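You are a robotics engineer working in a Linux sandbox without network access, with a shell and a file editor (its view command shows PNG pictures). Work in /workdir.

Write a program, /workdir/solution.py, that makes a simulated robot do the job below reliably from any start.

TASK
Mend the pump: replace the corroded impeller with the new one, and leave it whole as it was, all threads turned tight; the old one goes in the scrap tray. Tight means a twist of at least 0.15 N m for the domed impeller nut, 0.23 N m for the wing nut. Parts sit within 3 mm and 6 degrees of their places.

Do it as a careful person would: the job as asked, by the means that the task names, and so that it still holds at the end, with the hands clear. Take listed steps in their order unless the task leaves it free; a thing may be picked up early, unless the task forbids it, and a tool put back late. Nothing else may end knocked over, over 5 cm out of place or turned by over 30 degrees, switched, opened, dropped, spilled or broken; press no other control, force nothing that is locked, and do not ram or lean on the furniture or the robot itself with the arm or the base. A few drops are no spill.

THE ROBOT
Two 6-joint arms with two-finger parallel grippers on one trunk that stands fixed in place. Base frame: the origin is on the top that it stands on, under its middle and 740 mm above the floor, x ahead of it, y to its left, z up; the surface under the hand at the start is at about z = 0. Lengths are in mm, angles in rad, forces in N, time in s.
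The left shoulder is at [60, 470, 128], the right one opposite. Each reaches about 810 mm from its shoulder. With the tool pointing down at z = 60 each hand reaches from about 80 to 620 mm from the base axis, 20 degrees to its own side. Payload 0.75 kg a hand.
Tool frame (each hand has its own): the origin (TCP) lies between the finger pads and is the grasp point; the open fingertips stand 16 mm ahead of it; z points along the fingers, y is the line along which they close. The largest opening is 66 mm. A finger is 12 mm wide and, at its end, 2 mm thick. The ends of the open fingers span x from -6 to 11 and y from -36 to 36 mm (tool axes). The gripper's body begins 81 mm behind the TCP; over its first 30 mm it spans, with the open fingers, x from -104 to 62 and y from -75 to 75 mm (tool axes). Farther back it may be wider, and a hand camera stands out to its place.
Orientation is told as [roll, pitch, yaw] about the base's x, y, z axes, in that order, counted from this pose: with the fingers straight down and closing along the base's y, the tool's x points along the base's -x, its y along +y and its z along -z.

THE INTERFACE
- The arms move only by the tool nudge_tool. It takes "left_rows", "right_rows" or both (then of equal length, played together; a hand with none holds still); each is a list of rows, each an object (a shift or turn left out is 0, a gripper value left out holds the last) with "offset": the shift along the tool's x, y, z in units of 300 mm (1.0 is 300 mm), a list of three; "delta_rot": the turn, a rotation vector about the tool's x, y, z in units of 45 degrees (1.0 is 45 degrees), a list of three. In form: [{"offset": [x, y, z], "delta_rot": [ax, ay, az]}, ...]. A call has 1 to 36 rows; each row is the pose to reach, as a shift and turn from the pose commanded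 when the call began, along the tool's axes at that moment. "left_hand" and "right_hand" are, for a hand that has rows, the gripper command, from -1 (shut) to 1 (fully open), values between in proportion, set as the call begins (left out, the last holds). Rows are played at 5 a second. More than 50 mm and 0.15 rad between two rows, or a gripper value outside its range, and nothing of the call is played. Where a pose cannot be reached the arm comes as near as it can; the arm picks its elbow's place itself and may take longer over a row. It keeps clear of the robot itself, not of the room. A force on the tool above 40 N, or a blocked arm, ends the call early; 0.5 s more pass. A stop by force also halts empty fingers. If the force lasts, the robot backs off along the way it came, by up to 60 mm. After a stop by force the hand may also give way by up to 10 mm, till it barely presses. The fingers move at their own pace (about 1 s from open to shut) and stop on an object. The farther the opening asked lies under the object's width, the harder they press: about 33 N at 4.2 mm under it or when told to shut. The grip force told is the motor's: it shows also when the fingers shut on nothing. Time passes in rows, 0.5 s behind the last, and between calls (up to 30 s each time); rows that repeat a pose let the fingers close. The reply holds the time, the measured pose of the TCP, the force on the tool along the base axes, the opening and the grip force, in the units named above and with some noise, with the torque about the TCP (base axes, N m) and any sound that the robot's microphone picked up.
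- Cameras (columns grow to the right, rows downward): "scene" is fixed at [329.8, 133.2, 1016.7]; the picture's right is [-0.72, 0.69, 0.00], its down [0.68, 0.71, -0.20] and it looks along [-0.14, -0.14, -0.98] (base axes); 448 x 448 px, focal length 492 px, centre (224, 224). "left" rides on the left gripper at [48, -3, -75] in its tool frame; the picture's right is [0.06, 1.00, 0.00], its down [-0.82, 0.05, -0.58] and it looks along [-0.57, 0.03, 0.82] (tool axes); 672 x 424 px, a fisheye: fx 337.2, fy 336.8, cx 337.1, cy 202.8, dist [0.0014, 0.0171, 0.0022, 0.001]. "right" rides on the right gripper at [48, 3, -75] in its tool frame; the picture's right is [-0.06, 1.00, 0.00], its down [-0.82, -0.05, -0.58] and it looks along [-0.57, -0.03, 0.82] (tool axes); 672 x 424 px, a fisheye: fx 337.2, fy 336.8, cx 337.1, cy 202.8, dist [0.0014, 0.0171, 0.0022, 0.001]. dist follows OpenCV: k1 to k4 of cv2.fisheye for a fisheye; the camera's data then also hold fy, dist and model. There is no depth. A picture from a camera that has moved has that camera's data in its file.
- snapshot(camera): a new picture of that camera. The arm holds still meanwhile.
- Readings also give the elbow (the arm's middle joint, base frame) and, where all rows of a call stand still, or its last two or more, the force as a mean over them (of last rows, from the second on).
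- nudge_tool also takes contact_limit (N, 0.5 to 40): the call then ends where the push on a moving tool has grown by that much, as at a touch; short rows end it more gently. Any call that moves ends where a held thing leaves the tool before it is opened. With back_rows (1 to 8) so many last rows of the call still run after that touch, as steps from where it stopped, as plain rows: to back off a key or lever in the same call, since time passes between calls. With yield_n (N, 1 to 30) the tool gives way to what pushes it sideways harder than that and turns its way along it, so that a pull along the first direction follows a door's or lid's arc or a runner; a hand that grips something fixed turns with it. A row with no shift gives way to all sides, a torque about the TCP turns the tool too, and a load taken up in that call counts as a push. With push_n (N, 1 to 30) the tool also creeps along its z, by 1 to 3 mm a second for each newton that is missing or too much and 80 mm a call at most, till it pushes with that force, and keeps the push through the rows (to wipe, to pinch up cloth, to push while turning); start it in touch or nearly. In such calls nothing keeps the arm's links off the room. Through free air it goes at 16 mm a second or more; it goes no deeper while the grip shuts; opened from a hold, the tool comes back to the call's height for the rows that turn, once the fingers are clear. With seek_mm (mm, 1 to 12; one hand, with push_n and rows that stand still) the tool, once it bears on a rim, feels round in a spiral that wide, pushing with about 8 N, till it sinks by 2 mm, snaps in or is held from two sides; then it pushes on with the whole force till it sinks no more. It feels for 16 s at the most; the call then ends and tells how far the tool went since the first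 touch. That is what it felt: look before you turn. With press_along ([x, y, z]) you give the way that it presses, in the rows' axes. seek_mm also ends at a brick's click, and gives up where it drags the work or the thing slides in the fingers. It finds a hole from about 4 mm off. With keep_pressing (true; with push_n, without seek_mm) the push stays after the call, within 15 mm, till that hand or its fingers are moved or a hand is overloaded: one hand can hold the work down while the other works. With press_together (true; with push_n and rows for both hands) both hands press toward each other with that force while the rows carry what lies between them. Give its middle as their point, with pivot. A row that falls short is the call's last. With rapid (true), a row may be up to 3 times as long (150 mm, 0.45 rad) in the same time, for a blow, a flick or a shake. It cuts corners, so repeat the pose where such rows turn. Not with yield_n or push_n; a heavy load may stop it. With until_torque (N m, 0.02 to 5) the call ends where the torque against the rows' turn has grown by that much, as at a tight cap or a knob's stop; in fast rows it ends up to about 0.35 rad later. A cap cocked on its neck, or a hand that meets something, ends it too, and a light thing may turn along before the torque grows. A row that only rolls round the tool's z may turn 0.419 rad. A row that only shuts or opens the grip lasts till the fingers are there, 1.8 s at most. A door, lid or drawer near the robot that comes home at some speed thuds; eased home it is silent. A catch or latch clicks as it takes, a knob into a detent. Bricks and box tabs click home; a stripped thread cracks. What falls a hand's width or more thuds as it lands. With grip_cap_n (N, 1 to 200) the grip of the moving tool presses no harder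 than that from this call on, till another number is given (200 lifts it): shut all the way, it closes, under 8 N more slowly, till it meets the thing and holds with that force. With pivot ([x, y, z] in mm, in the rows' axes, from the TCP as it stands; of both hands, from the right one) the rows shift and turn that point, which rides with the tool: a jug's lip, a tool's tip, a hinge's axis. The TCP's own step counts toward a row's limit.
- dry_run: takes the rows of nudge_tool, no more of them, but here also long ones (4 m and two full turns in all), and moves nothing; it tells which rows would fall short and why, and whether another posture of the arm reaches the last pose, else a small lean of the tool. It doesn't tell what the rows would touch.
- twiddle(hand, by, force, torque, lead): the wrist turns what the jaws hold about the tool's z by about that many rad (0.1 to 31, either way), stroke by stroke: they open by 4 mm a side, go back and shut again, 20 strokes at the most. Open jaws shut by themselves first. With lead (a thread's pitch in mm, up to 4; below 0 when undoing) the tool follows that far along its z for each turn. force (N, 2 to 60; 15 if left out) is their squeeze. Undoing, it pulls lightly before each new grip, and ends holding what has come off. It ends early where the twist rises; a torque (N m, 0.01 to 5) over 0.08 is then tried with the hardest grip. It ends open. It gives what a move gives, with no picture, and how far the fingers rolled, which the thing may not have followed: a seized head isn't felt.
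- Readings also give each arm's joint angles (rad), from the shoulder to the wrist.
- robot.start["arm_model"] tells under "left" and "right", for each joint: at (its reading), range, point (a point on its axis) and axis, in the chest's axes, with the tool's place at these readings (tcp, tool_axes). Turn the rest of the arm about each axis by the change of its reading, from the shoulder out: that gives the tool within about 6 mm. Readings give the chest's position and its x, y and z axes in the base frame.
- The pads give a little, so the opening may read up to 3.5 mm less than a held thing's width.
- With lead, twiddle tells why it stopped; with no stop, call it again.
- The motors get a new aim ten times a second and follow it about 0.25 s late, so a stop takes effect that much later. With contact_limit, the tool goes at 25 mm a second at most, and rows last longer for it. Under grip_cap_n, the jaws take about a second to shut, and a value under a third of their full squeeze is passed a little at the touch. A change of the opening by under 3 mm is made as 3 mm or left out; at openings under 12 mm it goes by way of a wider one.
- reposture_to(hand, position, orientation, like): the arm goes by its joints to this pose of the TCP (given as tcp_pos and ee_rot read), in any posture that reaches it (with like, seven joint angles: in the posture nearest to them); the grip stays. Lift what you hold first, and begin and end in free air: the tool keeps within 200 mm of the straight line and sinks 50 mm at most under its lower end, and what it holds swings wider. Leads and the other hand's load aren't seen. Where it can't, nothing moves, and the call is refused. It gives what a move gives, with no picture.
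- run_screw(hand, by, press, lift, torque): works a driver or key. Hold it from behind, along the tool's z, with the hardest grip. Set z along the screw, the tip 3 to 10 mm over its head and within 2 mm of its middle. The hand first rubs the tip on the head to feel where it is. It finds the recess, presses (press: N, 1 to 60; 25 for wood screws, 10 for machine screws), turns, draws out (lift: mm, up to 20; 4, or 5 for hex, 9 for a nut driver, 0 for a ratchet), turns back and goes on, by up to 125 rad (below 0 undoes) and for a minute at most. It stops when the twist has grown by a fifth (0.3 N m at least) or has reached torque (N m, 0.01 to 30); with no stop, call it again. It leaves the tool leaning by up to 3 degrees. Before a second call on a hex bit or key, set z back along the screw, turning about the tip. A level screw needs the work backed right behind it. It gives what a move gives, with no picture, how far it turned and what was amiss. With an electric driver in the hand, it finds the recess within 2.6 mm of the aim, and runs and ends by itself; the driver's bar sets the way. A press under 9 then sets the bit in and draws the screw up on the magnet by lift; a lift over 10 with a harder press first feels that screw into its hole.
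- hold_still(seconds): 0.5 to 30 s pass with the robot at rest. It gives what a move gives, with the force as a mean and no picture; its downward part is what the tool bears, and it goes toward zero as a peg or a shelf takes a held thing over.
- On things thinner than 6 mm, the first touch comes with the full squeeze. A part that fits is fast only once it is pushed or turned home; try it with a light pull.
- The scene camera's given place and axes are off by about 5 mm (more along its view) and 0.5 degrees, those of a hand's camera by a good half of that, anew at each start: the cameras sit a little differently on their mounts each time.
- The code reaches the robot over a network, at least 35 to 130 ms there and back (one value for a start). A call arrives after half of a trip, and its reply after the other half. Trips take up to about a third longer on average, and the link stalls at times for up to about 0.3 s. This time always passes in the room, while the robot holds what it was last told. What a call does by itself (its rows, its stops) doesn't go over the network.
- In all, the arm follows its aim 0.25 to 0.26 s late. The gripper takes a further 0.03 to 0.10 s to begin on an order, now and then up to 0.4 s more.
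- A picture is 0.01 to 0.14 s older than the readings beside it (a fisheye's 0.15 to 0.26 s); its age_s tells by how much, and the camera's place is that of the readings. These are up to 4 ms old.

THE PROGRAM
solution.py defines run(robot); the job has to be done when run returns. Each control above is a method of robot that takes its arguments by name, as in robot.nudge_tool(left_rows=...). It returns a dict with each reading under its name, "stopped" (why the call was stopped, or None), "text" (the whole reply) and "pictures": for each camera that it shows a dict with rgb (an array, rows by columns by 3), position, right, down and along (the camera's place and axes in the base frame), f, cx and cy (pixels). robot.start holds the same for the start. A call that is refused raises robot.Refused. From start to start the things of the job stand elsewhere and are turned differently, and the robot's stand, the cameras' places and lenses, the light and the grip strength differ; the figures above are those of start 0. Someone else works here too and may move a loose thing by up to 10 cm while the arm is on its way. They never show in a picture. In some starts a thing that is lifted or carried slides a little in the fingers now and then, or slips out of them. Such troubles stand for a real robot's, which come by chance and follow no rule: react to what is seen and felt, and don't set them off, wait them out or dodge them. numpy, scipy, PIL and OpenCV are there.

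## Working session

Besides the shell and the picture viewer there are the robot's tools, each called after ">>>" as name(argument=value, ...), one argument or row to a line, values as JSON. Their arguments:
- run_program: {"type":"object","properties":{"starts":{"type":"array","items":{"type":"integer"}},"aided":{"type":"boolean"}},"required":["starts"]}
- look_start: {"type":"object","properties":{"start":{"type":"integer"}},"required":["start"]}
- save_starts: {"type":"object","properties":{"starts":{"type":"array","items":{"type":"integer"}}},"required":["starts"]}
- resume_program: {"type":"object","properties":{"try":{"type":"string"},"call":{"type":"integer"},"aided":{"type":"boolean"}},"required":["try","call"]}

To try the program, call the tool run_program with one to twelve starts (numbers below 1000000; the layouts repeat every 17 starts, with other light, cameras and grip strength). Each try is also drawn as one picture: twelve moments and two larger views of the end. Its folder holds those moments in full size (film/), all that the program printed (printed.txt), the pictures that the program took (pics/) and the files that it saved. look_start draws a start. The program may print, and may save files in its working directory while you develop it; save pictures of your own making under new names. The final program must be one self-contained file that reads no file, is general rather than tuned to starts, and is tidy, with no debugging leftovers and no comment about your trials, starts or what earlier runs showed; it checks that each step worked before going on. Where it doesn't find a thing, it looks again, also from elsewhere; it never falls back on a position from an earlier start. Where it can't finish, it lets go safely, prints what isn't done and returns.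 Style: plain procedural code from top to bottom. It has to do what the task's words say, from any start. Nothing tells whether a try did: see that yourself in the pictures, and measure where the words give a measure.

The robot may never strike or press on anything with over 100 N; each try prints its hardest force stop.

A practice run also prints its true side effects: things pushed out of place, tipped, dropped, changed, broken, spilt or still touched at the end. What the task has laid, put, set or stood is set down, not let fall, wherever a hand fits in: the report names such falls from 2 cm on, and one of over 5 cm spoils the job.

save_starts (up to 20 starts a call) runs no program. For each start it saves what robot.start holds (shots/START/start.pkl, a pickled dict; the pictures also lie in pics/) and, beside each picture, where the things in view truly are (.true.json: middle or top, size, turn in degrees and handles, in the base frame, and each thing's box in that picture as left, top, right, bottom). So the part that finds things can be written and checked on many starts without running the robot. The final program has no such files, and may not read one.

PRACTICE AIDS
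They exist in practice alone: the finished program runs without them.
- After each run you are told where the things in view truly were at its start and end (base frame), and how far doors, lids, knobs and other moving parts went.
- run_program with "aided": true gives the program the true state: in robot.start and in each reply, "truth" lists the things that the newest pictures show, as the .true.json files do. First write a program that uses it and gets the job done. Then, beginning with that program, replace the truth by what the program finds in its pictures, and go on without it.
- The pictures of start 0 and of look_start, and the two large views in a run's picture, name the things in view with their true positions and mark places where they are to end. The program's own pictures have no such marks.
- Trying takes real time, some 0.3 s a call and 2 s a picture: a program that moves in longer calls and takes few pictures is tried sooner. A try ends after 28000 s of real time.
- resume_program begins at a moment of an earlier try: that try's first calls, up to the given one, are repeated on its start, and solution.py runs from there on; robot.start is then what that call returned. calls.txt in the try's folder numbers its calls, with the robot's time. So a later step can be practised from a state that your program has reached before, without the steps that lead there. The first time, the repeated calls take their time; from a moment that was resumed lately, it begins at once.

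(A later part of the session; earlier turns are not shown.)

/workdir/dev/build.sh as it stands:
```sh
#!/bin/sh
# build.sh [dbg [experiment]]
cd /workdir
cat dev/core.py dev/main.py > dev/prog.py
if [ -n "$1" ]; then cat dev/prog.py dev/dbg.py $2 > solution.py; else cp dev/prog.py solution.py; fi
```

```bash
cd /workdir/dev && sed -n 380,760p main.py
```

```text
def distances(T, opening, points, between=0.0):
    """How far the nearer points are from the hand at the pose T."""
    x0, x1, y0, y1, z0, z1 = hand_boxes(opening, between).T[..., None]
    x, y, z = apply(inv(T), points[norm(points[:, :2] - T[:2, 3], axis=1) < 220]).T
    return np.sqrt((x - np.clip(x, x0, x1)) ** 2 + (abs(y) - np.clip(abs(y), y0, y1)) ** 2 + (z - np.clip(z, z0, z1)) ** 2).min(0)


def clearance(T, opening, points, between=0.0):
    """The room round the hand at the pose T, with the bench counted in, which the fingertips may all but touch."""
    x0, x1, _, y1, _, z1 = np.vstack([hand_boxes(opening, 0)[3:], [-1.3, 8.5, 0, opening / 2, 0, 16.3]]).T
    lowest = T[2, 3] + np.minimum(x0 * T[2, 0], x1 * T[2, 0]) - y1 * abs(T[2, 1]) + z1 * T[2, 2]
    return min(distances(T, opening, points, between).min(initial=30), lowest[:-1].min(), 30 * (lowest[-1] > 0.5))


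def tall_clutter():
    """The cells of clutter that may belong to something tall."""
    tall = S.clutter[S.clutter[:, 2] > 90, :2]
    return S.clutter[cKDTree(tall).query(S.clutter[:, :2])[0] < 60] if len(tall) else S.clutter[:0]


def level(part=None):
    """The height at which the TCP passes over the pump with this part."""
    return (168 if S.casing.mounted else 160) + PAD + (part.pinch if part else 5)


def upward_wrist(T):
    """Whether the fingers point down, more or less, and close about level."""
    return T[2, 2] < -0.37 and abs(T[2, 1]) < 0.4


def unease(hand, T, opening, points, walls):
    """How badly a pose suits a hand that comes down and in along its fingers; infinite where it cannot be taken."""
    if not upward_wrist(T):
        return np.inf
    out = backed(T, 50)
    high = at_height(out, max(level(), out[2, 3])) if T[2, 2] < -0.9 else raised(out, 35)
    reach, bend = np.array([posture(hand, pose) for pose in (T, high)]).T
    wound = abs(wrap(heading(T) - bearing(hand, T[:3, 3])))
    if reach.max() > 0.975 or wound > 2.75 or bend.max() > 2.12 or bend.min() < 0.3:
        return np.inf
    room = min(clearance(pose, opening, points, opening - 26) for pose in (T, backed(T, 12), backed(T, 25), out, raised(out, 45)))
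    crowding = np.count_nonzero(distances(T, opening, walls * [1, 1, 0] + [0, 0, T[2, 3] + 95]) < 15)
    strain = 20 * max(reach.max() - 0.88, 0) + 3 * max(0.7 - bend.min(), 0) + 0.1 * wound + 4 * (1 + T[2, 2]) + 5 * abs(T[2, 1])
    return np.inf if room < 2 else 0.003 * (30 - room) ** 2 + 12 / room + 0.05 * crowding + strain


def home(hand):
    return downward(shoulder(hand) * [1, 0.85, 0] + [250, 0, 320])


def within_reach(hand, T):
    start = home(hand)
    q = solve_arm(hand, start, S.arms[hand].at)
    return q is not None and route(hand, T, 60, start, q) is not None


def clear_way(hand, path, points):
    """Whether the hand and its load keep clear of the points along a path."""
    part, tree = load(hand), cKDTree(points)
    poses = [true_pose(hand, q, S.x)[0] for q in path]
    return all(clearance(T, 66, points) > 5 and (not part or tree.query(apply(T @ part.held, part.bulk))[0].min() > 10) for T in poses)


def way_to(hand, goal):
    """A path up, across and down to the goal, no higher than it takes to keep clear of everything; None if there is none."""
    start = tool(hand)
    miss = gap(start, goal)
    if (norm(miss[:2]) < 20 or norm(miss[:3]) < 45) and norm(miss[3:]) < 0.2:
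        path = route(hand, goal, 15)
        return path and path + path[-1:] * (len(path) > 1)
    points, top = obstacles() if S.main else S.robot_bulk, level(load(hand))
    low = [(z, 0) for z in (top - 105, top - 70) if max(start[2, 3], goal[2, 3]) < z + 25]
    for z, outward in low + [(top, 0), (top, 40), (top + 35, 0), (top + 35, 80), (top + 70, 0)]:
        up, over = (at_height(T, max(T[2, 3], z)) for T in (start, goal))
        half = frame((up[:3, 3] + over[:3, 3]) / 2 + [outward, 0, 0], up[:3, :3])
        path, at = [S.arms[hand].q], start
        for stop in [up] + [half] * bool(outward) + [over, goal]:
            leg = route(hand, stop, 35, at, path[-1])
            if leg is None or stop is not up and stop is not goal and not clear_way(hand, leg[:-1], points):
                break
            path, at = path + (leg + leg[-1:]) * bool(norm(gap(at, stop)) > 1e-6), stop
        else:
            return path[1:]
    return None


def travel(hand, goal, opening=None):
    """Go to the goal by a clear way; the other hand makes way first."""
    other = HANDS[1 - HANDS.index(hand)]
    if S.main and norm(tool(other)[:3, 3] - home(other)[:3, 3]) > 40 and norm(goal[:3, 3] - home(hand)[:3, 3]) > 1:
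        travel(other, home(other))
    path = way_to(hand, goal)
    if not path:
        raise Mishap(f'the {hand} hand finds no clear way to {goal[:3, 3].round()}')
    play(hand, path + path[-1:], opening=None if load(hand) else opening)


def free_spot(part, hands):
    """A piece of bare bench near the pump and away from the edges, in reach of these hands, with room for the part and the gripper.
    The best places are kept for the casing and the domed nut while these have still to come off."""
    points = obstacles(part)
    for first in (S.casing, S.dome) if S.old.mounted else ():
        if first is part:
            break
        if first.mounted:
            points = np.vstack([points, bulk((*free_spot(first, [S.main])[:2], first.room - 20, 30))])
    ground = ConvexHull(np.vstack([S.robot_bulk[S.robot_bulk[:, 2] < 1], apply(pump_pose(), MOTOR_BULK), apply(S.tray.T, S.tray.bulk)])[:, :2])
    cells = grid(-100, 450, -450, 451).reshape(-1, 3)
    overhang = (cells[:, :2] @ ground.equations[:, :2].T + ground.equations[:, 2]).max(1) + 0.6 * part.room
    spare = cKDTree(points[:, :2]).query(cells[:, :2])[0] - part.room
    head_room = cKDTree(np.vstack([points[points[:, 2] > 80], tall_clutter()])[:, :2]).query(cells[:, :2])[0]
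    reach = np.array([norm(cells[:, :2] - shoulder(hand)[:2], axis=1) for hand in hands])
    cost = (norm(cells - pump_pose()[:3, 3], axis=1) / 100 + np.maximum(20 - spare, 0) / 20 + np.maximum(130 - head_room, 0) / 15
            + np.maximum(reach.max(0) - 450, 0) / 30 + np.maximum(220 - reach.min(0), 0) / 30
            + np.maximum(overhang, 0) / 60 + np.maximum(60 - cells[:, 0], 0) / 30)
    cost[(spare < 0) | (head_room < 88) | (reach.max(0) > 525) | (overhang > 100)] = np.inf
    if not np.isfinite(cost).any():
        raise Failed(f'there is no room to set the {part.name} down')
    return cells[cost.argmin()]


# ---------------------------------------------------------------- looking for things

def look_round(hand, p, z, back=0.0):
    """Pictures four ways round from above the point p, as far as the hand can get there."""
    yaws = bearing(hand, np.array(p)) + np.array([-0.75, -0.25, 0.25, 0.75]) * PI
    if wrap(heading(tool(hand)) - bearing(hand, tool(hand)[:3, 3])) > 0:
        yaws = yaws[::-1]
    for yaw in yaws:
        T = downward([*p[:2], z], yaw) @ frame([back, 0, 0])
        if way_to(hand, T):
            travel(hand, T, 66)
            yield look(hand)


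def views(p):
    """Pictures of the bench round the point p from ever more places."""
    hands = sorted(HANDS, key=lambda hand: norm(shoulder(hand)[:2] - p[:2]))
    yield from look_round(hands[0], p, 225, 30)
    for hand in hands:
        yield from look_round(hand, shoulder(hand) * [1, 0.5, 0] + [90, 0, 0], 320)
    yield snapshot('scene')


def inspect(part):
    """Look at a part from close by, to see exactly how it lies."""
    points, walls, p = obstacles(part), tall_clutter(), middle(part)
    screen = moved_solids(pump_pose(), pump_shape().solids) if norm(p[:2] - pump_pose()[:2, 3]) > 12 else []
    options = []
    for away, tilt in ((58, 0), (58, 0.5), (58, -0.5), (110, 0), (110, 0.5), (110, -0.5), (170, 0)):
        for hand in HANDS:
            for yaw in np.arange(12) * PI / 6:
                T = backed(downward(p, yaw) @ frame(R=rot([0, tilt, 0])), away)
                cost = unease(hand, T, part.opening, points, walls) + posture(hand, T)[0] + away / 25 + S.dice.random()
                cost += abs(tilt) + 0.3 * abs(wrap(yaw - heading(tool(hand))))
                if np.isfinite(cost):
                    options.append((cost + 20 * hidden(apply(part.T, part.bulk), (T @ S.arms[hand].mount)[:3, 3], screen).mean(), hand, T))
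    for _, hand, T in sorted(options, key=lambda option: option[0])[:12]:
        if within_reach(hand, T) and way_to(hand, T):
            travel(hand, T, part.opening)
            return see_loose(look(hand), part, wide=True)
    return False


def back_on_pump(pic, part):
    """Whether a part that was let go has come to rest on its stud or shaft."""
    heights = (0, 7.7) if part.threaded else (0,)
    turns = np.arange(0, part.period, 0.25) if part.threaded else (0,)
    fit = fit_near(pic, part.shape, [swung(seat(part, z), a) for z in heights for a in turns], 8, [1, 1, 3, 0.02, 0.02, 0.1])
    off = apply(inv(seat(part)) @ fit.pose, [0, 0, 0])
    if fit.score < part.faint + 0.03 or norm(off[:2]) > 2.5 or off[2] > heights[-1] + 6:
        return False
    part.mounted, part.left = True, max(off[2], 0) * 2 * PI / PITCH * part.threaded
    part.turn = (heading(fit.pose) - heading(seat(part))) * part.threaded
    return True


def hunt(thing):
    """Find a thing that is not where it was thought to be."""
    thing.lost, ruled_out = True, []
    p = pump_pose()[:3, 3] if thing.T is None else middle(thing)
    near_seat = thing.seat is not None and norm(seat(thing)[:2, 3] - p[:2]) < 15
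    for count, pic in enumerate(views(p)):
        if pic.hand and near_seat and see_pump(pic) and back_on_pump(pic, thing):
            break
        if find(thing, [pic], ruled_out, p, 200 if count < 4 else np.inf):
            ruled_out.append(middle(thing))
            if thing is S.tray or inspect(thing):
                break
    else:
        raise Failed(f'the {thing.name} is nowhere to be seen')
    thing.lost = False


def survey():
    """Calibrate the cameras, find the pump, the tray and the new impeller, and map the bench."""
    S.robot_bulk = robot_bulk()
    calibrated = {hand: calibrate_mount(picture(S.now['pictures'][hand], hand)) for hand in HANDS}
    for hand in HANDS:
        travel(hand, home(hand))
    pics = [snapshot('scene')]
    for place in ([90, 0, 0], [190, 0, 0]):
        for hand in HANDS:
            for pic in look_round(hand, shoulder(hand) * [1, 0.5, 0] + place, 320):
                calibrated[hand] = calibrated[hand] or calibrate_mount(pic)
                place_camera(pic)
                pics.append(pic)
            travel(hand, home(hand))
        learn_wood(pics)
        if all(calibrated.values()) and find_pump(pics[1:]):
            break
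    else:
        raise Failed('the pump was not found')
    S.main = min(HANDS, key=lambda hand: norm(shoulder(hand) - pump_pose()[:3, 3]))
    for thing in (S.tray, S.new):
        thing.lost = not find(thing, pics)
    map_bench(pics)
    if S.tray.lost:
        hunt(S.tray)
    if S.new.lost or not inspect(S.new):
        hunt(S.new)


# ---------------------------------------------------------------- picking and placing

def over_seat(part, T):
    return norm(T[:2, 3] - seat(part)[:2, 3]) < 5


def underside(part, T):
    return apply(T, part.bulk if part is S.casing else part.shape.edges[:, :3])[:, 2].min()


def surroundings(part, T):
    """What the hand has to keep clear of when the part is at T."""
    points = obstacles(part, pump=not over_seat(part, T))
    return points[points[:, 2] > underside(part, T) + 2]


def askew(part, held):
    """Whether a part sits in the fingers so that it cannot be fitted: too steeply, or a nut off the wrist's axis."""
    if part.threaded:
        return held[2, 2] > -np.cos(0.08) or abs(held[0, 3]) > 2.9 or held[2, 3] > PAD + part.pinch + 4
    return held[2, 2] > -np.cos(0.45)


def spread_for(part, width):
    return min(66, max(part.opening, width + 14))


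def targets(part, held, spot):
    """Poses for a part that sits so in the fingers, each with its cost. With no spot, they are on its seat.
    On a spot, upright is best, then a lean from which it rocks upright, then any other way that it can lie."""
    yaws = np.arange(12) * PI / 6
    if spot is None:
        return [] if askew(part, held) else [(0, swung(seat(part), yaw)) for yaw in (yaws if part.threaded else [0])]
    out = []
    for rest in part.rests:
        for tip in {0.0} | {side * tip for tip in (part.tips if rest is part.rests[0] else part.tips[:2]) for side in (-1, 1)}:
            T = rest @ frame(R=rot(tip * held[1, :3]))
            T[:3, 3] -= [*apply(T, part.shape.middle)[:2], underside(part, T)]
            if upward_wrist(T @ inv(held)):
                out += [(25 * (1 - rest[2, 2]) + 8 * abs(tip), upright(spot, yaw) @ T) for yaw in yaws]
    return sorted(out, key=lambda target: target[0])


def best_target(part, hand, held, width, spot, turned_from, limit=np.inf):
    """Of the part's targets, the one that suits the hand best, with its cost; None if none costs less than the limit."""
    points, walls, best = surroundings(part, seat(part) if spot is None else frame(spot)), tall_clutter(), None
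    for cost, T in targets(part, held, spot):
        pose = T @ inv(held)
        if cost < limit:
            cost += unease(hand, pose, spread_for(part, width), points, walls) + 0.1 * abs(wrap(heading(pose) - turned_from))
            if cost < limit and within_reach(hand, pose) and within_reach(hand, backed(pose, 55)):
                limit, best = cost, T
    return best, limit


def rough_holds(part, T):
    """Holds that take a nut by its middle however it lies, only to get it into the open."""
    out = []
    for yaw in np.arange(24) * PI / 12:
        P = apply(upright([0, 0, 0], -yaw) @ T, part.shape.edges[:, :3])
        centre = upright([0, 0, 0], yaw) @ frame([P[:, 0].mean(), (P[:, 1].min() + P[:, 1].max()) / 2, P[:, 2].min()])
        out += [SimpleNamespace(T=inv(T) @ centre @ grasp(7.5, 3, 0, tilt), width=np.ptp(P[:, 1]), leeway=30, cost=10 + S.dice.random())
                for tilt in np.arange(-5, 7) * 0.15]
    return out


def plan(part, hand, spot, rough=False):
    """The hold that best suits the part both where it is and at its target, with its cost; None if there is none."""
    source, walls = where(part), tall_clutter()
    if abs(underside(part, source)) < 4:
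        source = raised(source, -underside(part, source))
    points = surroundings(part, source)
    ways = [(unease(hand, source @ hold.T, spread_for(part, hold.width), points, walls) + hold.cost, hold)
            for hold in (rough_holds(part, source) if rough else part.holds) if spot is not None or not askew(part, inv(hold.T))]
    best, least = None, np.inf
    for cost, hold in sorted(ways, key=lambda way: way[0]):
        pose = source @ hold.T
        if cost < least:
            target, more = best_target(part, hand, inv(hold.T), hold.width, spot, heading(pose), least - cost)
            if target is not None and within_reach(hand, pose) and within_reach(hand, backed(pose, 55)):
                best, least = hold, cost + more
    return best, least


def target_now(part, spot):
    """The best target for the part as it is now held."""
    return best_target(part, part.hand, part.held, S.now[part.hand + '_width'], spot, heading(tool(part.hand)))[0]


def shut_on(hand, width, under=2.5, over=2.5):
    found = relax(hand, 5, opening=0)[hand + '_width']
    if not max(width - under, 6) < found < width + over:
        raise Mishap(f'the fingers closed to {found} mm instead of {width}')


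def take_over(part, hand, T):
    """Note that the hand now carries the part, which stands at T."""
    part.hand, part.held, part.mounted, part.lost = hand, inv(tool(hand)) @ T, False, False
    weigh_anew(hand, part)
    look(hand)


def weigh_anew(hand, part):
    """A load changes how far the arm droops and sags."""
    change = 0.008 if part is S.casing else 0.003
    S.arms[hand].doubt[1:5, 0, 0] += change ** 2
    own = 14 * HANDS.index(hand) + 6
    S.P[own:own + 2, own:own + 2] += (change / 4) ** 2 * np.eye(2)


def take(part, hand, hold):
    """Pick a part up or pull it off the pump."""
    for away in (34 if part.mounted else 50, 16):
        T = where(part)
        travel(hand, backed(T @ hold.T, away), spread_for(part, hold.width))
        pic = look(hand)
        if part.mounted:
            see_pump(pic)
        elif not see_loose(pic, part, wide=part.threaded and away > 16):
            part.lost = True
            raise Mishap(f'the {part.name} is not where it was')
        if norm(gap(T, where(part))[3:]) > 0.5:
            raise Mishap(f'the {part.name} lies otherwise than it seemed')
    T = where(part)
    move(hand, T @ hold.T, 6)
    trim(hand, T @ hold.T, 1.0)
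    part.lost = not part.mounted
    shut_on(hand, hold.width, hold.leeway)
    take_over(part, hand, T)
    start = tool(hand)
    if over_seat(part, T):
        move(hand, raised(start, 50 if part is S.casing else 36), 4, free=False)
    else:
        move(hand, raised(backed(start, 40), 5), 12)
    if tool(hand)[2, 3] < start[2, 3] + (38 if part is S.casing else 20):
        raise Mishap('it does not come away')


def urge(hand, start, step):
    """Send the hand up or down by a step, and farther while it neither moves nor feels a force; whether it has moved."""
    z = tool(hand)[2, 3]
    for share in (1, 1.6, 2.2):
        force = move(hand, at_height(start, z + share * step), 2.5, free=False)[hand + '_wrist_force'][2]
        if (tool(hand)[2, 3] - z) / step > 0.33:
            return True
        if force * np.sign(step) < -6.5:
            break
    return False


def press(hand, step):
    """Lower the hand in short steps, so that it never presses hard, until it goes no farther."""
    start = tool(hand)
    for _ in range(14):
        if not urge(hand, start, -step):
            return
```

```bash
cd /workdir/dev && sed -n 760,1120p main.py; cat dbg.py
```

```text
            return


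def release(part):
    """Let go of a part that stands on something, and draw back."""
    hand = part.hand
    relax(hand, 2)
    part.T, part.hand = settled(where(part), part), None
    relax(hand, 4, opening=spread_for(part, S.now[hand + '_width']))
    weigh_anew(hand, part)
    move(hand, backed(tool(hand), 32), 10)


def hover(part, T, above):
    travel(part.hand, raised(T, above) @ inv(part.held))
    return look(part.hand)


def set_down(part, T):
    """Stand the held part at T, by touch, and see that it stands there."""
    hand = part.hand
    hover(part, T, 14)
    move(hand, raised(T, 4) @ inv(part.held), 6)
    press(hand, 4.5)
    if abs(where(part)[2, 3] - T[2, 3]) > 6:
        raise Mishap('it does not come to stand')
    release(part)
    if not see_loose(look(hand), part, wide=T[2, 2] < 0.995):
        hunt(part)


def put_aside(part, hands):
    """Set the held part down on a free piece of bench that these hands can reach."""
    T = target_now(part, free_spot(part, hands))
    if T is None:
        raise Failed(f'the {part.name} cannot be set down')
    bare, taken = shows(hover(part, T, 60), 'bare', bulk((*T[:2, 3], part.room - 12, 0)))
    if bare < 0.7 and len(taken) > 8:
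        S.clutter = np.vstack([S.clutter, taken + [0, 0, 40]])
        raise Mishap('its place on the bench is taken')
    set_down(part, T)


def plan_aside(part, hand, rough):
    """The plan by which this hand can take the part to a free piece of bench."""
    try:
        return plan(part, hand, free_spot(part, {hand, S.main}), rough)
    except Failed:
        return None, np.inf


def fetch(part, spot, hands=HANDS):
    """Get the part into one of these hands so that it can be brought to the spot or, with none, to its seat,
    by way of the bench if need be; gives its pose there."""
    for _ in range(6):
        if part.hand:
            target = target_now(part, spot) if part.hand in hands else None
            if target is not None:
                return target
            put_aside(part, {part.hand, S.main})
        if part.lost:
            hunt(part)
        if part.mounted and part.threaded:
            unscrew(part)
            continue
        ways = [(hand, *plan(part, hand, spot)) for hand in hands]
        for rough in (False, True)[:1 + part.threaded]:
            if not any(hold for _, hold, _ in ways):
                ways = [(hand, *plan_aside(part, hand, rough)) for hand in HANDS]
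        hand, hold, _ = min(ways, key=lambda way: way[2] + (way[0] != S.main))
        if hold is None:
            raise Failed(f'no hand can get at the {part.name}')
        hold.cost += 2
        take(part, hand, hold)
        hold.cost -= 2
    raise Failed(f'the {part.name} cannot be brought to its place')


def line_up(part, goal, z):
    """Bring the held part over its seat, its foot at the height z; goal(z) gives the tool's pose by what is known so far."""
    hand, seen = part.hand, False
    if part is S.casing:
        aside = (shoulder(hand) - pump_pose()[:3, 3]) * [1, 1, 0]
        travel(hand, frame(100 * aside / norm(aside)) @ goal(z + 18))
        seen = see_pump(look(hand))
    for above in (12, 3):
        travel(hand, goal(z + above))
        seen = see_pump(look(hand)) or seen
        if askew(part, part.held):
            raise Mishap(f'the {part.name} has slid in the fingers')
    if not seen:
        raise Mishap('the pump cannot be made out')
    move(hand, goal(z), 4)
    trim(hand, goal(z), 2.5, part.held[:3, 3])


# ---------------------------------------------------------------- threads

def nut_pose(part, yaw):
    return downward(apply(where(part), [0, 0, part.pinch + PAD]), yaw)


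def see_wings(pic, part, turns):
    """Find which way a wing nut on its stud is turned, of about these turns from how it was thought to be."""
    fit = fit_near(pic, part.shape, [swung(where(part), a) for a in turns], 12, [1.5, 1.5, 2, 0.015, 0.015, 0.1])
    if fit.score < 0.35:
        raise Mishap('its wings cannot be made out')
    part.turn = heading(fit.pose) - heading(seat(part))
    return heading(fit.pose)


def sweep(part, wings=None):
    """The lower yaw of a half turn over a nut that the wrist can make, as near along its wings as may be."""
    hand, points = S.main, obstacles(pump=False)
    ways = [(yaw, 0) for yaw in np.arange(24) * PI / 12] if wings is None else [
        (wings + k * PI + off, off) for k in (0, 1) for off in np.arange(-4, 5) * 0.06]
    options = []
    for low, off in ways:
        wound = abs(wrap(S.arms[hand].q[5] - spin(hand) * (low + PI / 2 - heading(tool(hand)))))
        room = min(clearance(downward(apply(seat(part), [0, 0, 19]), low + a), part.opening, points) for a in np.linspace(0, PI, 7))
        options.append((100 * (wound + PI / 2 > 2.95) + 0.01 * (30 - room) ** 2 + 3 * abs(off) + 0.3 * wound, low))
    return min(options)[1]


def regrip(part, low, angle):
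    """Open, roll to this angle of the sweep, centre the hand on the nut if it has strayed, and shut."""
    hand = S.main
    roll(hand, wrap(heading(tool(hand)) - low - PI / 2) + PI / 2 - angle, wait=3, opening=part.opening)
    goal = nut_pose(part, low + angle)
    if norm(apply(tool(hand), [0, 0, PAD]) - apply(goal, [0, 0, PAD])) > 1.5:
        trim(hand, goal, 1.0)
    shut_on(hand, part.width, over=8)


def lag(part, low):
    """How far a wing nut's wings have strayed from the ends of the sweep."""
    return 0.0 if part is S.dome else np.clip(wrap(heading(where(part)) - low, PI), -0.1, 0.1)


def stroke(part, angle, step=0.39, **options):
    """Turn the gripped nut along its thread; gives the twist felt at the end."""
    before = heading(tool(S.main))
    reply = roll(S.main, angle, PITCH, step, **options)
    if reply[S.main + '_width'] < 10:
        raise Mishap('the fingers slid off the nut')
    part.left -= angle
    part.turn += heading(tool(S.main)) - before
    return reply[S.main + '_torque'][2] * np.sign(angle)


def comes_away(hand):
    """Pull lightly: whether the gripped nut follows."""
    free = urge(hand, tool(hand), 3)
    if not free:
        relax(hand)
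    return free


def unscrew(part):
    """Take a nut off its thread; it ends in the hand."""
    hand, winged = S.main, part is not S.dome
    travel(hand, raised(nut_pose(part, bearing(hand, seat(part)[:3, 3]) + 0.6), 45), part.opening)
    pic = look(hand)
    see_pump(pic)
    low = sweep(part, see_wings(pic, part, np.arange(0, PI, 0.18)) if winged else None)
    travel(hand, raised(nut_pose(part, low), 28))
    if not see_pump(look(hand)):
        raise Mishap('the pump cannot be made out')
    move(hand, nut_pose(part, low), 7)
    trim(hand, nut_pose(part, low), 1.0)
    if winged:
        shut_on(hand, part.width)
        stroke(part, -1.2, 0.12)
        angle = wrap(see_wings(look(hand), part, np.arange(-5, 2) * 0.14) - low - 1, PI) + 1
        regrip(part, low, np.clip(angle, 0, 1.5))
        stroke(part, np.clip(angle, 0, 1.5) - PI)
        part.left -= 1.2 - angle
    else:
        for tries in range(10):
            regrip(part, low, 0)
            if stroke(part, -0.36) < 0.13 and tries:
                break
            part.left -= 0.2
    while part.left < THREAD + 8 * PI:
        regrip(part, low, 0)
        stroke(part, lag(part, low) - PI)
        if part.left > THREAD - 1 and comes_away(hand):
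            move(hand, raised(tool(hand), 10), 3, free=False)
            return take_over(part, hand, tool(hand) @ inv(grasp(part.pinch, 0, heading(tool(hand)) - heading(where(part)))))
    raise Failed(f'the {part.name} does not come off')


def run_down(part, low, step, rise):
    """Turn a nut in, in these steps near its seat, until the twist has risen by so much; gives the twist of the free thread."""
    idle, angle = [], 0.0
    while part.left > -3 * PI:
        if angle < 0.05:
            regrip(part, low, PI)
            angle = PI + lag(part, low)
        turn = min(angle, max(part.left - 0.5, step))
        twist_felt = stroke(part, turn, until_torque=0.35) if turn > step else stroke(part, turn, step)
        angle -= turn
        if len(idle) > 2 and twist_felt > np.median(idle) + rise:
            if part.left > 2 * PI:
                raise Mishap('it binds before its seat')
            return np.median(idle)
        if turn > step:
            idle.append(twist_felt)
    raise Mishap('it does not come to bear')


def tighten_dome(part, low, idle):
    """The round nut slips in the fingers, so it gets their full twist in short strokes, each from a new grip."""
    firm = 0
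    for tries in range(10):
        regrip(part, low, 1.0)
        firm += stroke(part, 0.36) > idle + 0.16
        if firm >= 3 and tries >= 3:
            return
    if not firm:
        print('The domed nut slips in the fingers and may not be tight enough.')


# ---------------------------------------------------------------- the job

def lay_aside(part):
    if part.lost:
        hunt(part)
    if part.mounted or part.hand or not in_the_open(part, part.T):
        fetch(part, free_spot(part, [S.main]), [S.main])
        put_aside(part, [S.main])


def scrap(part):
    """Set the part down in the tray, and see that the tray's floor lies all round it."""
    floor = lambda: np.array([*S.tray.T[:2, 3], 4])
    if S.tray.lost:
        hunt(S.tray)
    T = fetch(part, floor())
    hand = part.hand
    if shows(hover(part, T, 110), 'red', bulk((*floor()[:2], 45, 0)))[0] < 0.6:
        hunt(S.tray)
        T = fetch(part, floor())
    set_down(part, T)
    if shows(look(hand), 'red', arc(middle(part), 35, 4, 40)[:, :3])[0] < 0.6:
        hunt(S.tray)
        if (np.abs(apply(inv(S.tray.T), middle(part))[:2]) > [55, 45]).any():
            raise Mishap('it has missed the tray')


def push_on(part):
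    """Slide the impeller over its key, or the casing over its studs, down to the seat."""
    fetch(part, None)
    hand = part.hand
    for x, y, turn in ((0, 0, 0), (0, 0, 0), (0.7, 0, 0.06), (-0.7, 0, -0.06), (0, 0.7, -0.12), (0, -0.7, 0.12)):
        offset = upright([x, y, 0], turn if part is S.new else 0.1 * turn)
        goal = lambda z: at_height(seat(part), z) @ offset @ inv(part.held)
        line_up(part, goal, STUD_TOP + 4)
        if part is S.new:
            move(hand, goal(129), 4)
            trim(hand, goal(129), 2.5, part.held[:3, 3])
        press(hand, 7)
        look(hand)
        if where(part)[2, 3] < part.seat[2] + 4.5:
            break
        move(hand, at_height(tool(hand), goal(STUD_TOP + 10)[2, 3]), 4, free=False)
    else:
        put_aside(part, {hand, S.main})
        part.lost = True
        raise Mishap('it does not go down to its seat')
    release(part)
    if not back_on_pump(look(hand), part):
        part.lost = True
        raise Mishap('it does not sit on its seat')


def screw_on(part):
    """Start a nut on its thread, run it down and tighten it."""
    hand = S.main
    fetch(part, None, [hand])
    low = sweep(part)
    for x, y in ((0, 0), (0, 0), (0.8, 0), (-0.8, 0), (0, 0.8), (0, -0.8)):
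        goal = lambda z: downward([*seat(part)[:2, 3], z], low + PI) @ frame([x, y, 0] - part.held[:3, 3])
        line_up(part, goal, STUD_TOP + 4)
        press(hand, 5)
        roll(hand, PI, PITCH, 0.2)
        relax(hand)
        if not comes_away(hand):
            break
        move(hand, raised(tool(hand), 14), 4, free=False)
    else:
        put_aside(part, [hand])
        part.lost = True
        raise Mishap('it does not catch the thread')
    part.turn = heading(where(part)) - heading(seat(part))
    part.hand, part.mounted, part.left = None, True, THREAD - PI
    if part is S.dome:
        tighten_dome(part, low, run_down(part, low, 0.4, 0.12))
    else:
        run_down(part, low, 0.12, 0.36)
    part.left = 0.0
    relax(hand, 4, opening=part.opening)
    move(hand, raised(tool(hand), 32), 10)
    if not back_on_pump(look(hand), part):
        raise Mishap('it does not sit on its seat')
    part.left = 0.0


def back_off():
    """After a mishap: open the empty hands and rise clear."""
    for hand in HANDS:
        if tool(hand)[2, 3] < level(load(hand)) - 5:
            if not load(hand):
                relax(hand, 4, opening=max(41, S.now[hand + '_width'] + 12))
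            move(hand, raised(tool(hand), min(50, level(load(hand)) - tool(hand)[2, 3])), 6, free=False)


def persist(step, *arguments):
    """Do a step, over again after each mishap."""
    for tries in range(8):
        try:
            if tries:
                back_off()
            return step(*arguments)
        except Mishap as mishap:
            print(f'Mishap: {mishap}.')
    raise Failed('it went wrong too often')


def clear_away():
    """Set down whatever is still held and take both hands out of the way."""
    for hand in HANDS:
        if load(hand):
            put_aside(load(hand), [hand])
    back_off()
    for hand in HANDS:
        travel(hand, home(hand))


def run(robot):
    wake(robot)
    list_things()
    steps = [('find the pump, the new impeller and the scrap tray', survey)]
    steps += [(f'take the {part.name} off', lay_aside, part) for part in (*S.wings, S.casing, S.dome)]
    steps += [('put the corroded impeller in the scrap tray', scrap, S.old), ('fit the new impeller', push_on, S.new),
              ('screw the domed nut on', screw_on, S.dome), ('put the casing back', push_on, S.casing)]
    steps += [('screw a wing nut on', screw_on, nut) for nut in S.wings] + [('take the hands clear', clear_away)]
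    try:
        while steps:
            persist(*steps[0][1:])
            steps.pop(0)
        print('The pump is mended.')
    except (Failed, robot.Refused) as trouble:
        print(f'Stopped: {trouble}. Not done: ' + '; '.join(step[0] for step in steps[:-1]) + '.')
        try:
            persist(clear_away)
        except (Failed, robot.Refused):
            print('The hands could not be taken clear.')


# ---------------------------------------------------------------- debugging (never in the final program)
import pickle, time, traceback
np.set_printoptions(precision=1, suppress=True, linewidth=190)
RESUME = None
D = SimpleNamespace(n=0, truth={}, step=-1, depth=0, pics=0, verbose=0, last=None)
_print = print
_log = open('log.txt', 'a', buffering=1)
def log(*a): _print(f"{D.n:4d} {S.now['t']:6.1f} " + '  ' * D.depth, *a, file=_log)
def print(*a): log('PRINT', *a); _print(f'[{D.n}]', *a)
def pose_text(T): return f'{T[:3, 3]} yaw {np.degrees(heading(T)):.1f} lean {np.degrees(np.arccos(min(abs(T[2, 2]), 1))):.1f}'
def text_of(a):
    if isinstance(a, SimpleNamespace): return getattr(a, 'name', None) or (f'pic{getattr(a, "n", "")}' if hasattr(a, 'rgb') else 'ns')
    if isinstance(a, np.ndarray): return pose_text(a) if a.shape == (4, 4) else str(a)
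    if isinstance(a, (list, tuple, set)): return '[' + ', '.join(map(text_of, a)) + ']' if len(a) < 4 else f'[{len(a)}]'
    if isinstance(a, float): return f'{a:.2f}'
    if isinstance(a, dict): return ''
    return getattr(a, '__name__', None) or str(a)
def show(h):
    r = S.now
    return f"{h[0]} {pose_text(tool(h))} q6 {S.arms[h].q[5]:.2f} F {r[h+'_wrist_force']} T {r[h+'_torque']} w {r[h+'_width']} g {r[h+'_gripper_force']}"
def note_truth(reply):
    for t in reply.get('truth', []):
        if 'centre' not in t: continue
        v = (*t['centre'], t['yaw'], t.get('tilt'))
        known = D.truth.setdefault(t['name'], [])
        if v not in known[-3:]:
            known.append(v); log('      TRUTH', t['name'], v)
class Counted:
    def __init__(self, robot): self.robot, self.start, self.Refused = robot, robot.start, robot.Refused
    def __getattr__(self, name):
        def f(**a):
            r = getattr(self.robot, name)(**a); D.n += 1
            pickle.dump((D.n, name, a, {k: v for k, v in r.items() if k not in ('pictures', 'text')}), open('replies.pkl', 'ab'))
            note_truth(r)
            more = [l for l in r['text'].split('\n') if not l.startswith(('t:', 'left', 'right', 'chest', 'stops so far'))] if name != 'snapshot' else []
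            if r.get('stopped') or more: log('      !!', r.get('stopped'), more)
            return r
        return f
_wake, _list_things, _persist, _snapshot, _search, _run = wake, list_things, persist, snapshot, search, run
def wake(robot):
    if RESUME: robot.start['pictures'] = pickle.load(open('/workdir/dev/startpics.pkl', 'rb'))
    _wake(Counted(robot)); note_truth(robot.start)
def list_things():
    _list_things()
    if RESUME:
        f = open(f'/workdir/runs/{RESUME[0]}/states.pkl', 'rb')
        while True:
            n, step, st = pickle.load(f)
            if n == RESUME[1]: break
        fresh = [vars(t) for t in S.things]
        st.setdefault('dice', S.dice); vars(S).update(st); D.n, D.skip = n, RESUME[2] if len(RESUME) > 2 else step
        for t, f in zip(S.things, fresh):
            vars(t).update({k: v for k, v in f.items() if k not in ('T', 'hand', 'held', 'lost', 'left', 'mounted', 'turn') or k not in vars(t)})
def persist(step, *a):
    D.step += 1
    if RESUME and D.step < D.skip: return
    if RESUME and D.step == D.skip and 'prepare' in globals(): prepare()
    if D.step >= globals().get('LAST', 99): raise SystemExit
    pickle.dump((D.n, D.step, {k: v for k, v in vars(S).items() if k not in ('robot', 'now')}), open('states.pkl', 'ab'))
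    log(f'======== step {D.step}', step.__name__, *map(text_of, a), f'cpu {time.process_time():.0f}')
    return _persist(step, *a)
def snapshot(camera):
    pic = _snapshot(camera); pic.n = D.n
    pickle.dump({k: v for k, v in vars(pic).items() if k not in ('tones', 'grain', 'rgb', 'tints')} | dict(x=S.x.copy(), t=S.now['t']), open('pics.pkl', 'ab'))
    return pic
def search(pic, guesses, thing, reach, spread, tries=4):
    fit = _search(pic, guesses, thing, reach, spread, tries); D.last = fit
    name = next((k for k, v in globals().items() if v is thing), 'pump')
    log(f'  fit {name} pic{getattr(pic, "n", "")} score {fit.score:.2f} n {fit.count} {pose_text(pic.pose @ fit.T)} off {untwist(inv(guesses[0]) @ fit.T, thing.middle) * [1, 1, 1, 57, 57, 57] if len(guesses) == 1 else ""}')
    if fit.count: pickle.dump((getattr(pic, 'n', 0), name, fit.T, fit.edges, fit.score), open('fits.pkl', 'ab'))
    return fit
def traced(name, enter=True, after=None):
    inner = globals()[name]
    def outer(*a, **k):
        if enter: log('>', name, *map(text_of, a)); D.depth += 1
        try: r = inner(*a, **k)
        finally: D.depth -= enter
        if after: log('<' if enter else '-', name, *([] if enter else map(text_of, a)), '=>', text_of(r), after(*a))
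        return r
    outer.__name__ = name
    globals()[name] = outer
for _n in ('hunt', 'inspect', 'take', 'set_down', 'put_aside', 'unscrew', 'run_down', 'tighten_dome', 'back_off', 'release', 'hover'): traced(_n)
for _n in ('plan', 'free_spot', 'target_now', 'sweep', 'back_on_pump', 'see_loose', 'find', 'keyed_side'): traced(_n, False, lambda *a: '')
for _n in ('travel', 'press', 'comes_away'): traced(_n, False, lambda h, *a: '| ' + show(h))
traced('trim', False, lambda h, goal, w, p=(0, 0, 15): f'| miss {gap(tool(h) @ frame(p), goal @ frame(p)) * [1, 1, 1, 57, 57, 57]}')
traced('shut_on', False, lambda h, *a: show(h))
traced('stroke', False, lambda p, *a: f'left {p.left / PI:.2f}pi ' + show(S.main))
traced('line_up', True, lambda p, *a: pose_text(inv(seat(p)) @ where(p)))
def run(robot):
    try: _run(robot)
    except SystemExit: pass
    except Exception:
        log(traceback.format_exc()); _print(traceback.format_exc()[-600:])
    pickle.dump((D.n, 99, {k: v for k, v in vars(S).items() if k not in ('robot', 'now')}), open('states.pkl', 'ab'))
    _print(f"end t {S.now['t']} calls {D.n} cpu {time.process_time():.0f}")
```

```bash
cd /workdir/dev && cp core.py core_039.py && cp main.py main_039.py && ./build.sh dbg && python -m py_compile ../solution.py && echo ok
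```

```text
ok
```

>>> run_program(
  starts=[28,45,19,46,29,50],
  aided=true,
)

```text
start 28: the program ran to its end; ended at 1212 s after 677 calls; force stops 0; side effects: none; picture: runs/039_start28/film.png
truly, at the start (base frame, mm): new impeller middle [279.0, 10.0, 10.0], turned -32.0 degrees; blue pump casing middle [128.0, -20.0, 125.0], turned 90.0 degrees; domed impeller nut middle [140.0, -20.0, 136.0], turned 90.0 degrees; wing nut middle [140.0, -78.0, 138.0], turned 90.0 degrees; wing nut middle [140.0, 38.0, 138.0], turned 90.0 degrees; corroded impeller middle [140.0, -20.0, 117.0], turned 90.0 degrees; scrap top [170.0, 187.0, 4.0], turned 66.0 degrees; scrap tray middle [170.0, 187.0, 16.0], turned 66.0 degrees
truly, at the end (base frame, mm): new impeller middle [140.0, -20.0, 117.0], turned 89.0 degrees; blue pump casing middle [128.0, -20.0, 125.0], turned 90.0 degrees; domed impeller nut middle [140.0, -20.0, 136.0], turned -130.0 degrees; wing nut middle [140.0, -78.0, 138.0], turned -90.0 degrees; wing nut middle [140.0, 38.0, 138.0], turned -54.0 degrees; corroded impeller middle [168.0, 194.0, 14.0], turned 90.0 degrees; scrap top [170.0, 187.0, 4.0], turned 66.0 degrees; scrap tray middle [170.0, 187.0, 16.0], turned 66.0 degrees
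[677] The pump is mended.
end t 1212.0 calls 677 cpu 67

start 45: the program ran to its end; ended at 1268 s after 690 calls; force stops 0; side effects: none; picture: runs/039_start45/film.png
truly, at the start (base frame, mm): new impeller middle [279.0, 10.0, 10.0], turned -32.0 degrees; blue pump casing middle [128.0, -20.0, 125.0], turned 90.0 degrees; domed impeller nut middle [140.0, -20.0, 136.0], turned 90.0 degrees; wing nut middle [140.0, -78.0, 138.0], turned 90.0 degrees; wing nut middle [140.0, 38.0, 138.0], turned 90.0 degrees; corroded impeller middle [140.0, -20.0, 117.0], turned 90.0 degrees; scrap top [170.0, 187.0, 4.0], turned 66.0 degrees; scrap tray middle [170.0, 187.0, 16.0], turned 66.0 degrees
truly, at the end (base frame, mm): new impeller middle [140.0, -20.0, 117.0], turned 88.0 degrees; blue pump casing middle [129.0, -20.0, 125.0], turned 90.0 degrees; domed impeller nut middle [140.0, -20.0, 136.0], turned -129.0 degrees; wing nut middle [140.0, -78.0, 138.0], turned -53.0 degrees; wing nut middle [140.0, 38.0, 138.0], turned 127.0 degrees; corroded impeller middle [170.0, 183.0, 14.0], turned 88.0 degrees; scrap top [170.0, 187.0, 4.0], turned 66.0 degrees; scrap tray middle [170.0, 187.0, 16.0], turned 66.0 degrees
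[295] Mishap: the fingers closed to 27.0 mm instead of 22.3.
[496] Mishap: the wing nut slipped out of the fingers.
[690] The pump is mended.
end t 1267.9 calls 690 cpu 84

start 19: the program ran to its end; ended at 1201 s after 676 calls; force stops 0; side effects: none; picture: runs/039_start19/film.png
truly, at the start (base frame, mm): new impeller middle [239.0, 283.0, 10.0], turned 107.0 degrees; blue pump casing middle [128.0, -20.0, 125.0], turned 90.0 degrees; domed impeller nut middle [140.0, -20.0, 136.0], turned 90.0 degrees; wing nut middle [140.0, -78.0, 138.0], turned 90.0 degrees; wing nut middle [140.0, 38.0, 138.0], turned 90.0 degrees; corroded impeller middle [140.0, -20.0, 117.0], turned 90.0 degrees; scrap top [67.0, 224.0, 4.0], turned 106.0 degrees; scrap tray middle [67.0, 224.0, 16.0], turned 106.0 degrees
truly, at the end (base frame, mm): new impeller middle [140.0, -20.0, 117.0], turned 88.0 degrees; blue pump casing middle [128.0, -21.0, 125.0], turned 90.0 degrees; domed impeller nut middle [140.0, -20.0, 136.0], turned 159.0 degrees; wing nut middle [140.0, -78.0, 138.0], turned -67.0 degrees; wing nut middle [140.0, 38.0, 138.0], turned -54.0 degrees; corroded impeller middle [59.0, 223.0, 14.0], turned 62.0 degrees; scrap top [67.0, 223.0, 4.0], turned 106.0 degrees; scrap tray middle [67.0, 223.0, 16.0], turned 106.0 degrees
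[676] The pump is mended.
end t 1201.0 calls 676 cpu 66

start 46: the program ran to its end; ended at 1165 s after 661 calls; force stops 0; side effects: none; picture: runs/039_start46/film.png
truly, at the start (base frame, mm): new impeller middle [282.0, 258.0, 10.0], turned 14.0 degrees; blue pump casing middle [128.0, -20.0, 125.0], turned 90.0 degrees; domed impeller nut middle [140.0, -20.0, 136.0], turned 90.0 degrees; wing nut middle [140.0, -78.0, 138.0], turned 90.0 degrees; wing nut middle [140.0, 38.0, 138.0], turned 90.0 degrees; corroded impeller middle [140.0, -20.0, 117.0], turned 90.0 degrees; scrap top [115.0, 173.0, 4.0], turned 130.0 degrees; scrap tray middle [115.0, 173.0, 16.0], turned 130.0 degrees
truly, at the end (base frame, mm): new impeller middle [140.0, -20.0, 117.0], turned 89.0 degrees; blue pump casing middle [128.0, -20.0, 125.0], turned 90.0 degrees; domed impeller nut middle [140.0, -20.0, 136.0], turned 102.0 degrees; wing nut middle [140.0, -78.0, 138.0], turned -68.0 degrees; wing nut middle [140.0, 38.0, 138.0], turned -56.0 degrees; corroded impeller middle [127.0, 173.0, 14.0], turned 89.0 degrees; scrap top [115.0, 173.0, 4.0], turned 130.0 degrees; scrap tray middle [115.0, 173.0, 16.0], turned 130.0 degrees
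[661] The pump is mended.
end t 1164.8 calls 661 cpu 67

start 29: the program ran to its end; ended at 1140 s after 635 calls; force stops 0; side effects: none; picture: runs/039_start29/film.png
truly, at the start (base frame, mm): new impeller middle [282.0, 258.0, 10.0], turned 14.0 degrees; blue pump casing middle [128.0, -20.0, 125.0], turned 90.0 degrees; domed impeller nut middle [140.0, -20.0, 136.0], turned 90.0 degrees; wing nut middle [140.0, -78.0, 138.0], turned 90.0 degrees; wing nut middle [140.0, 38.0, 138.0], turned 90.0 degrees; corroded impeller middle [140.0, -20.0, 117.0], turned 90.0 degrees; scrap top [115.0, 173.0, 4.0], turned 130.0 degrees; scrap tray middle [115.0, 173.0, 16.0], turned 130.0 degrees
truly, at the end (base frame, mm): new impeller middle [140.0, -20.0, 117.0], turned 88.0 degrees; blue pump casing middle [128.0, -19.0, 125.0], turned 90.0 degrees; domed impeller nut middle [140.0, -20.0, 136.0], turned 104.0 degrees; wing nut middle [140.0, -78.0, 138.0], turned -67.0 degrees; wing nut middle [140.0, 38.0, 138.0], turned -55.0 degrees; corroded impeller middle [127.0, 167.0, 14.0], turned 89.0 degrees; scrap top [115.0, 173.0, 4.0], turned 130.0 degrees; scrap tray middle [115.0, 173.0, 16.0], turned 130.0 degrees
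[635] The pump is mended.
end t 1139.6 calls 635 cpu 68

start 50: the program ran to its end; ended at 1121 s after 619 calls; force stops 0; side effects: none; picture: runs/039_start50/film.png
truly, at the start (base frame, mm): new impeller middle [162.0, 134.0, 10.0], turned 163.0 degrees; blue pump casing middle [78.0, -70.0, 125.0], turned 90.0 degrees; domed impeller nut middle [90.0, -70.0, 136.0], turned 90.0 degrees; wing nut middle [90.0, -128.0, 138.0], turned 90.0 degrees; wing nut middle [90.0, -12.0, 138.0], turned 90.0 degrees; scrap top [11.0, 268.0, 4.0], turned 83.0 degrees; scrap tray middle [11.0, 268.0, 16.0], turned 83.0 degrees
truly, at the end (base frame, mm): new impeller middle [90.0, -70.0, 117.0], turned 89.0 degrees; blue pump casing middle [78.0, -69.0, 125.0], turned 90.0 degrees; domed impeller nut middle [90.0, -70.0, 136.0], turned 118.0 degrees; wing nut middle [90.0, -128.0, 138.0], turned 116.0 degrees; wing nut middle [90.0, -12.0, 138.0], turned 109.0 degrees; corroded impeller middle [15.0, 273.0, 14.0], turned 2.0 degrees; scrap top [11.0, 267.0, 4.0], turned 83.0 degrees; scrap tray middle [11.0, 267.0, 16.0], turned 83.0 degrees
[619] The pump is mended.
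end t 1120.6 calls 619 cpu 63
```

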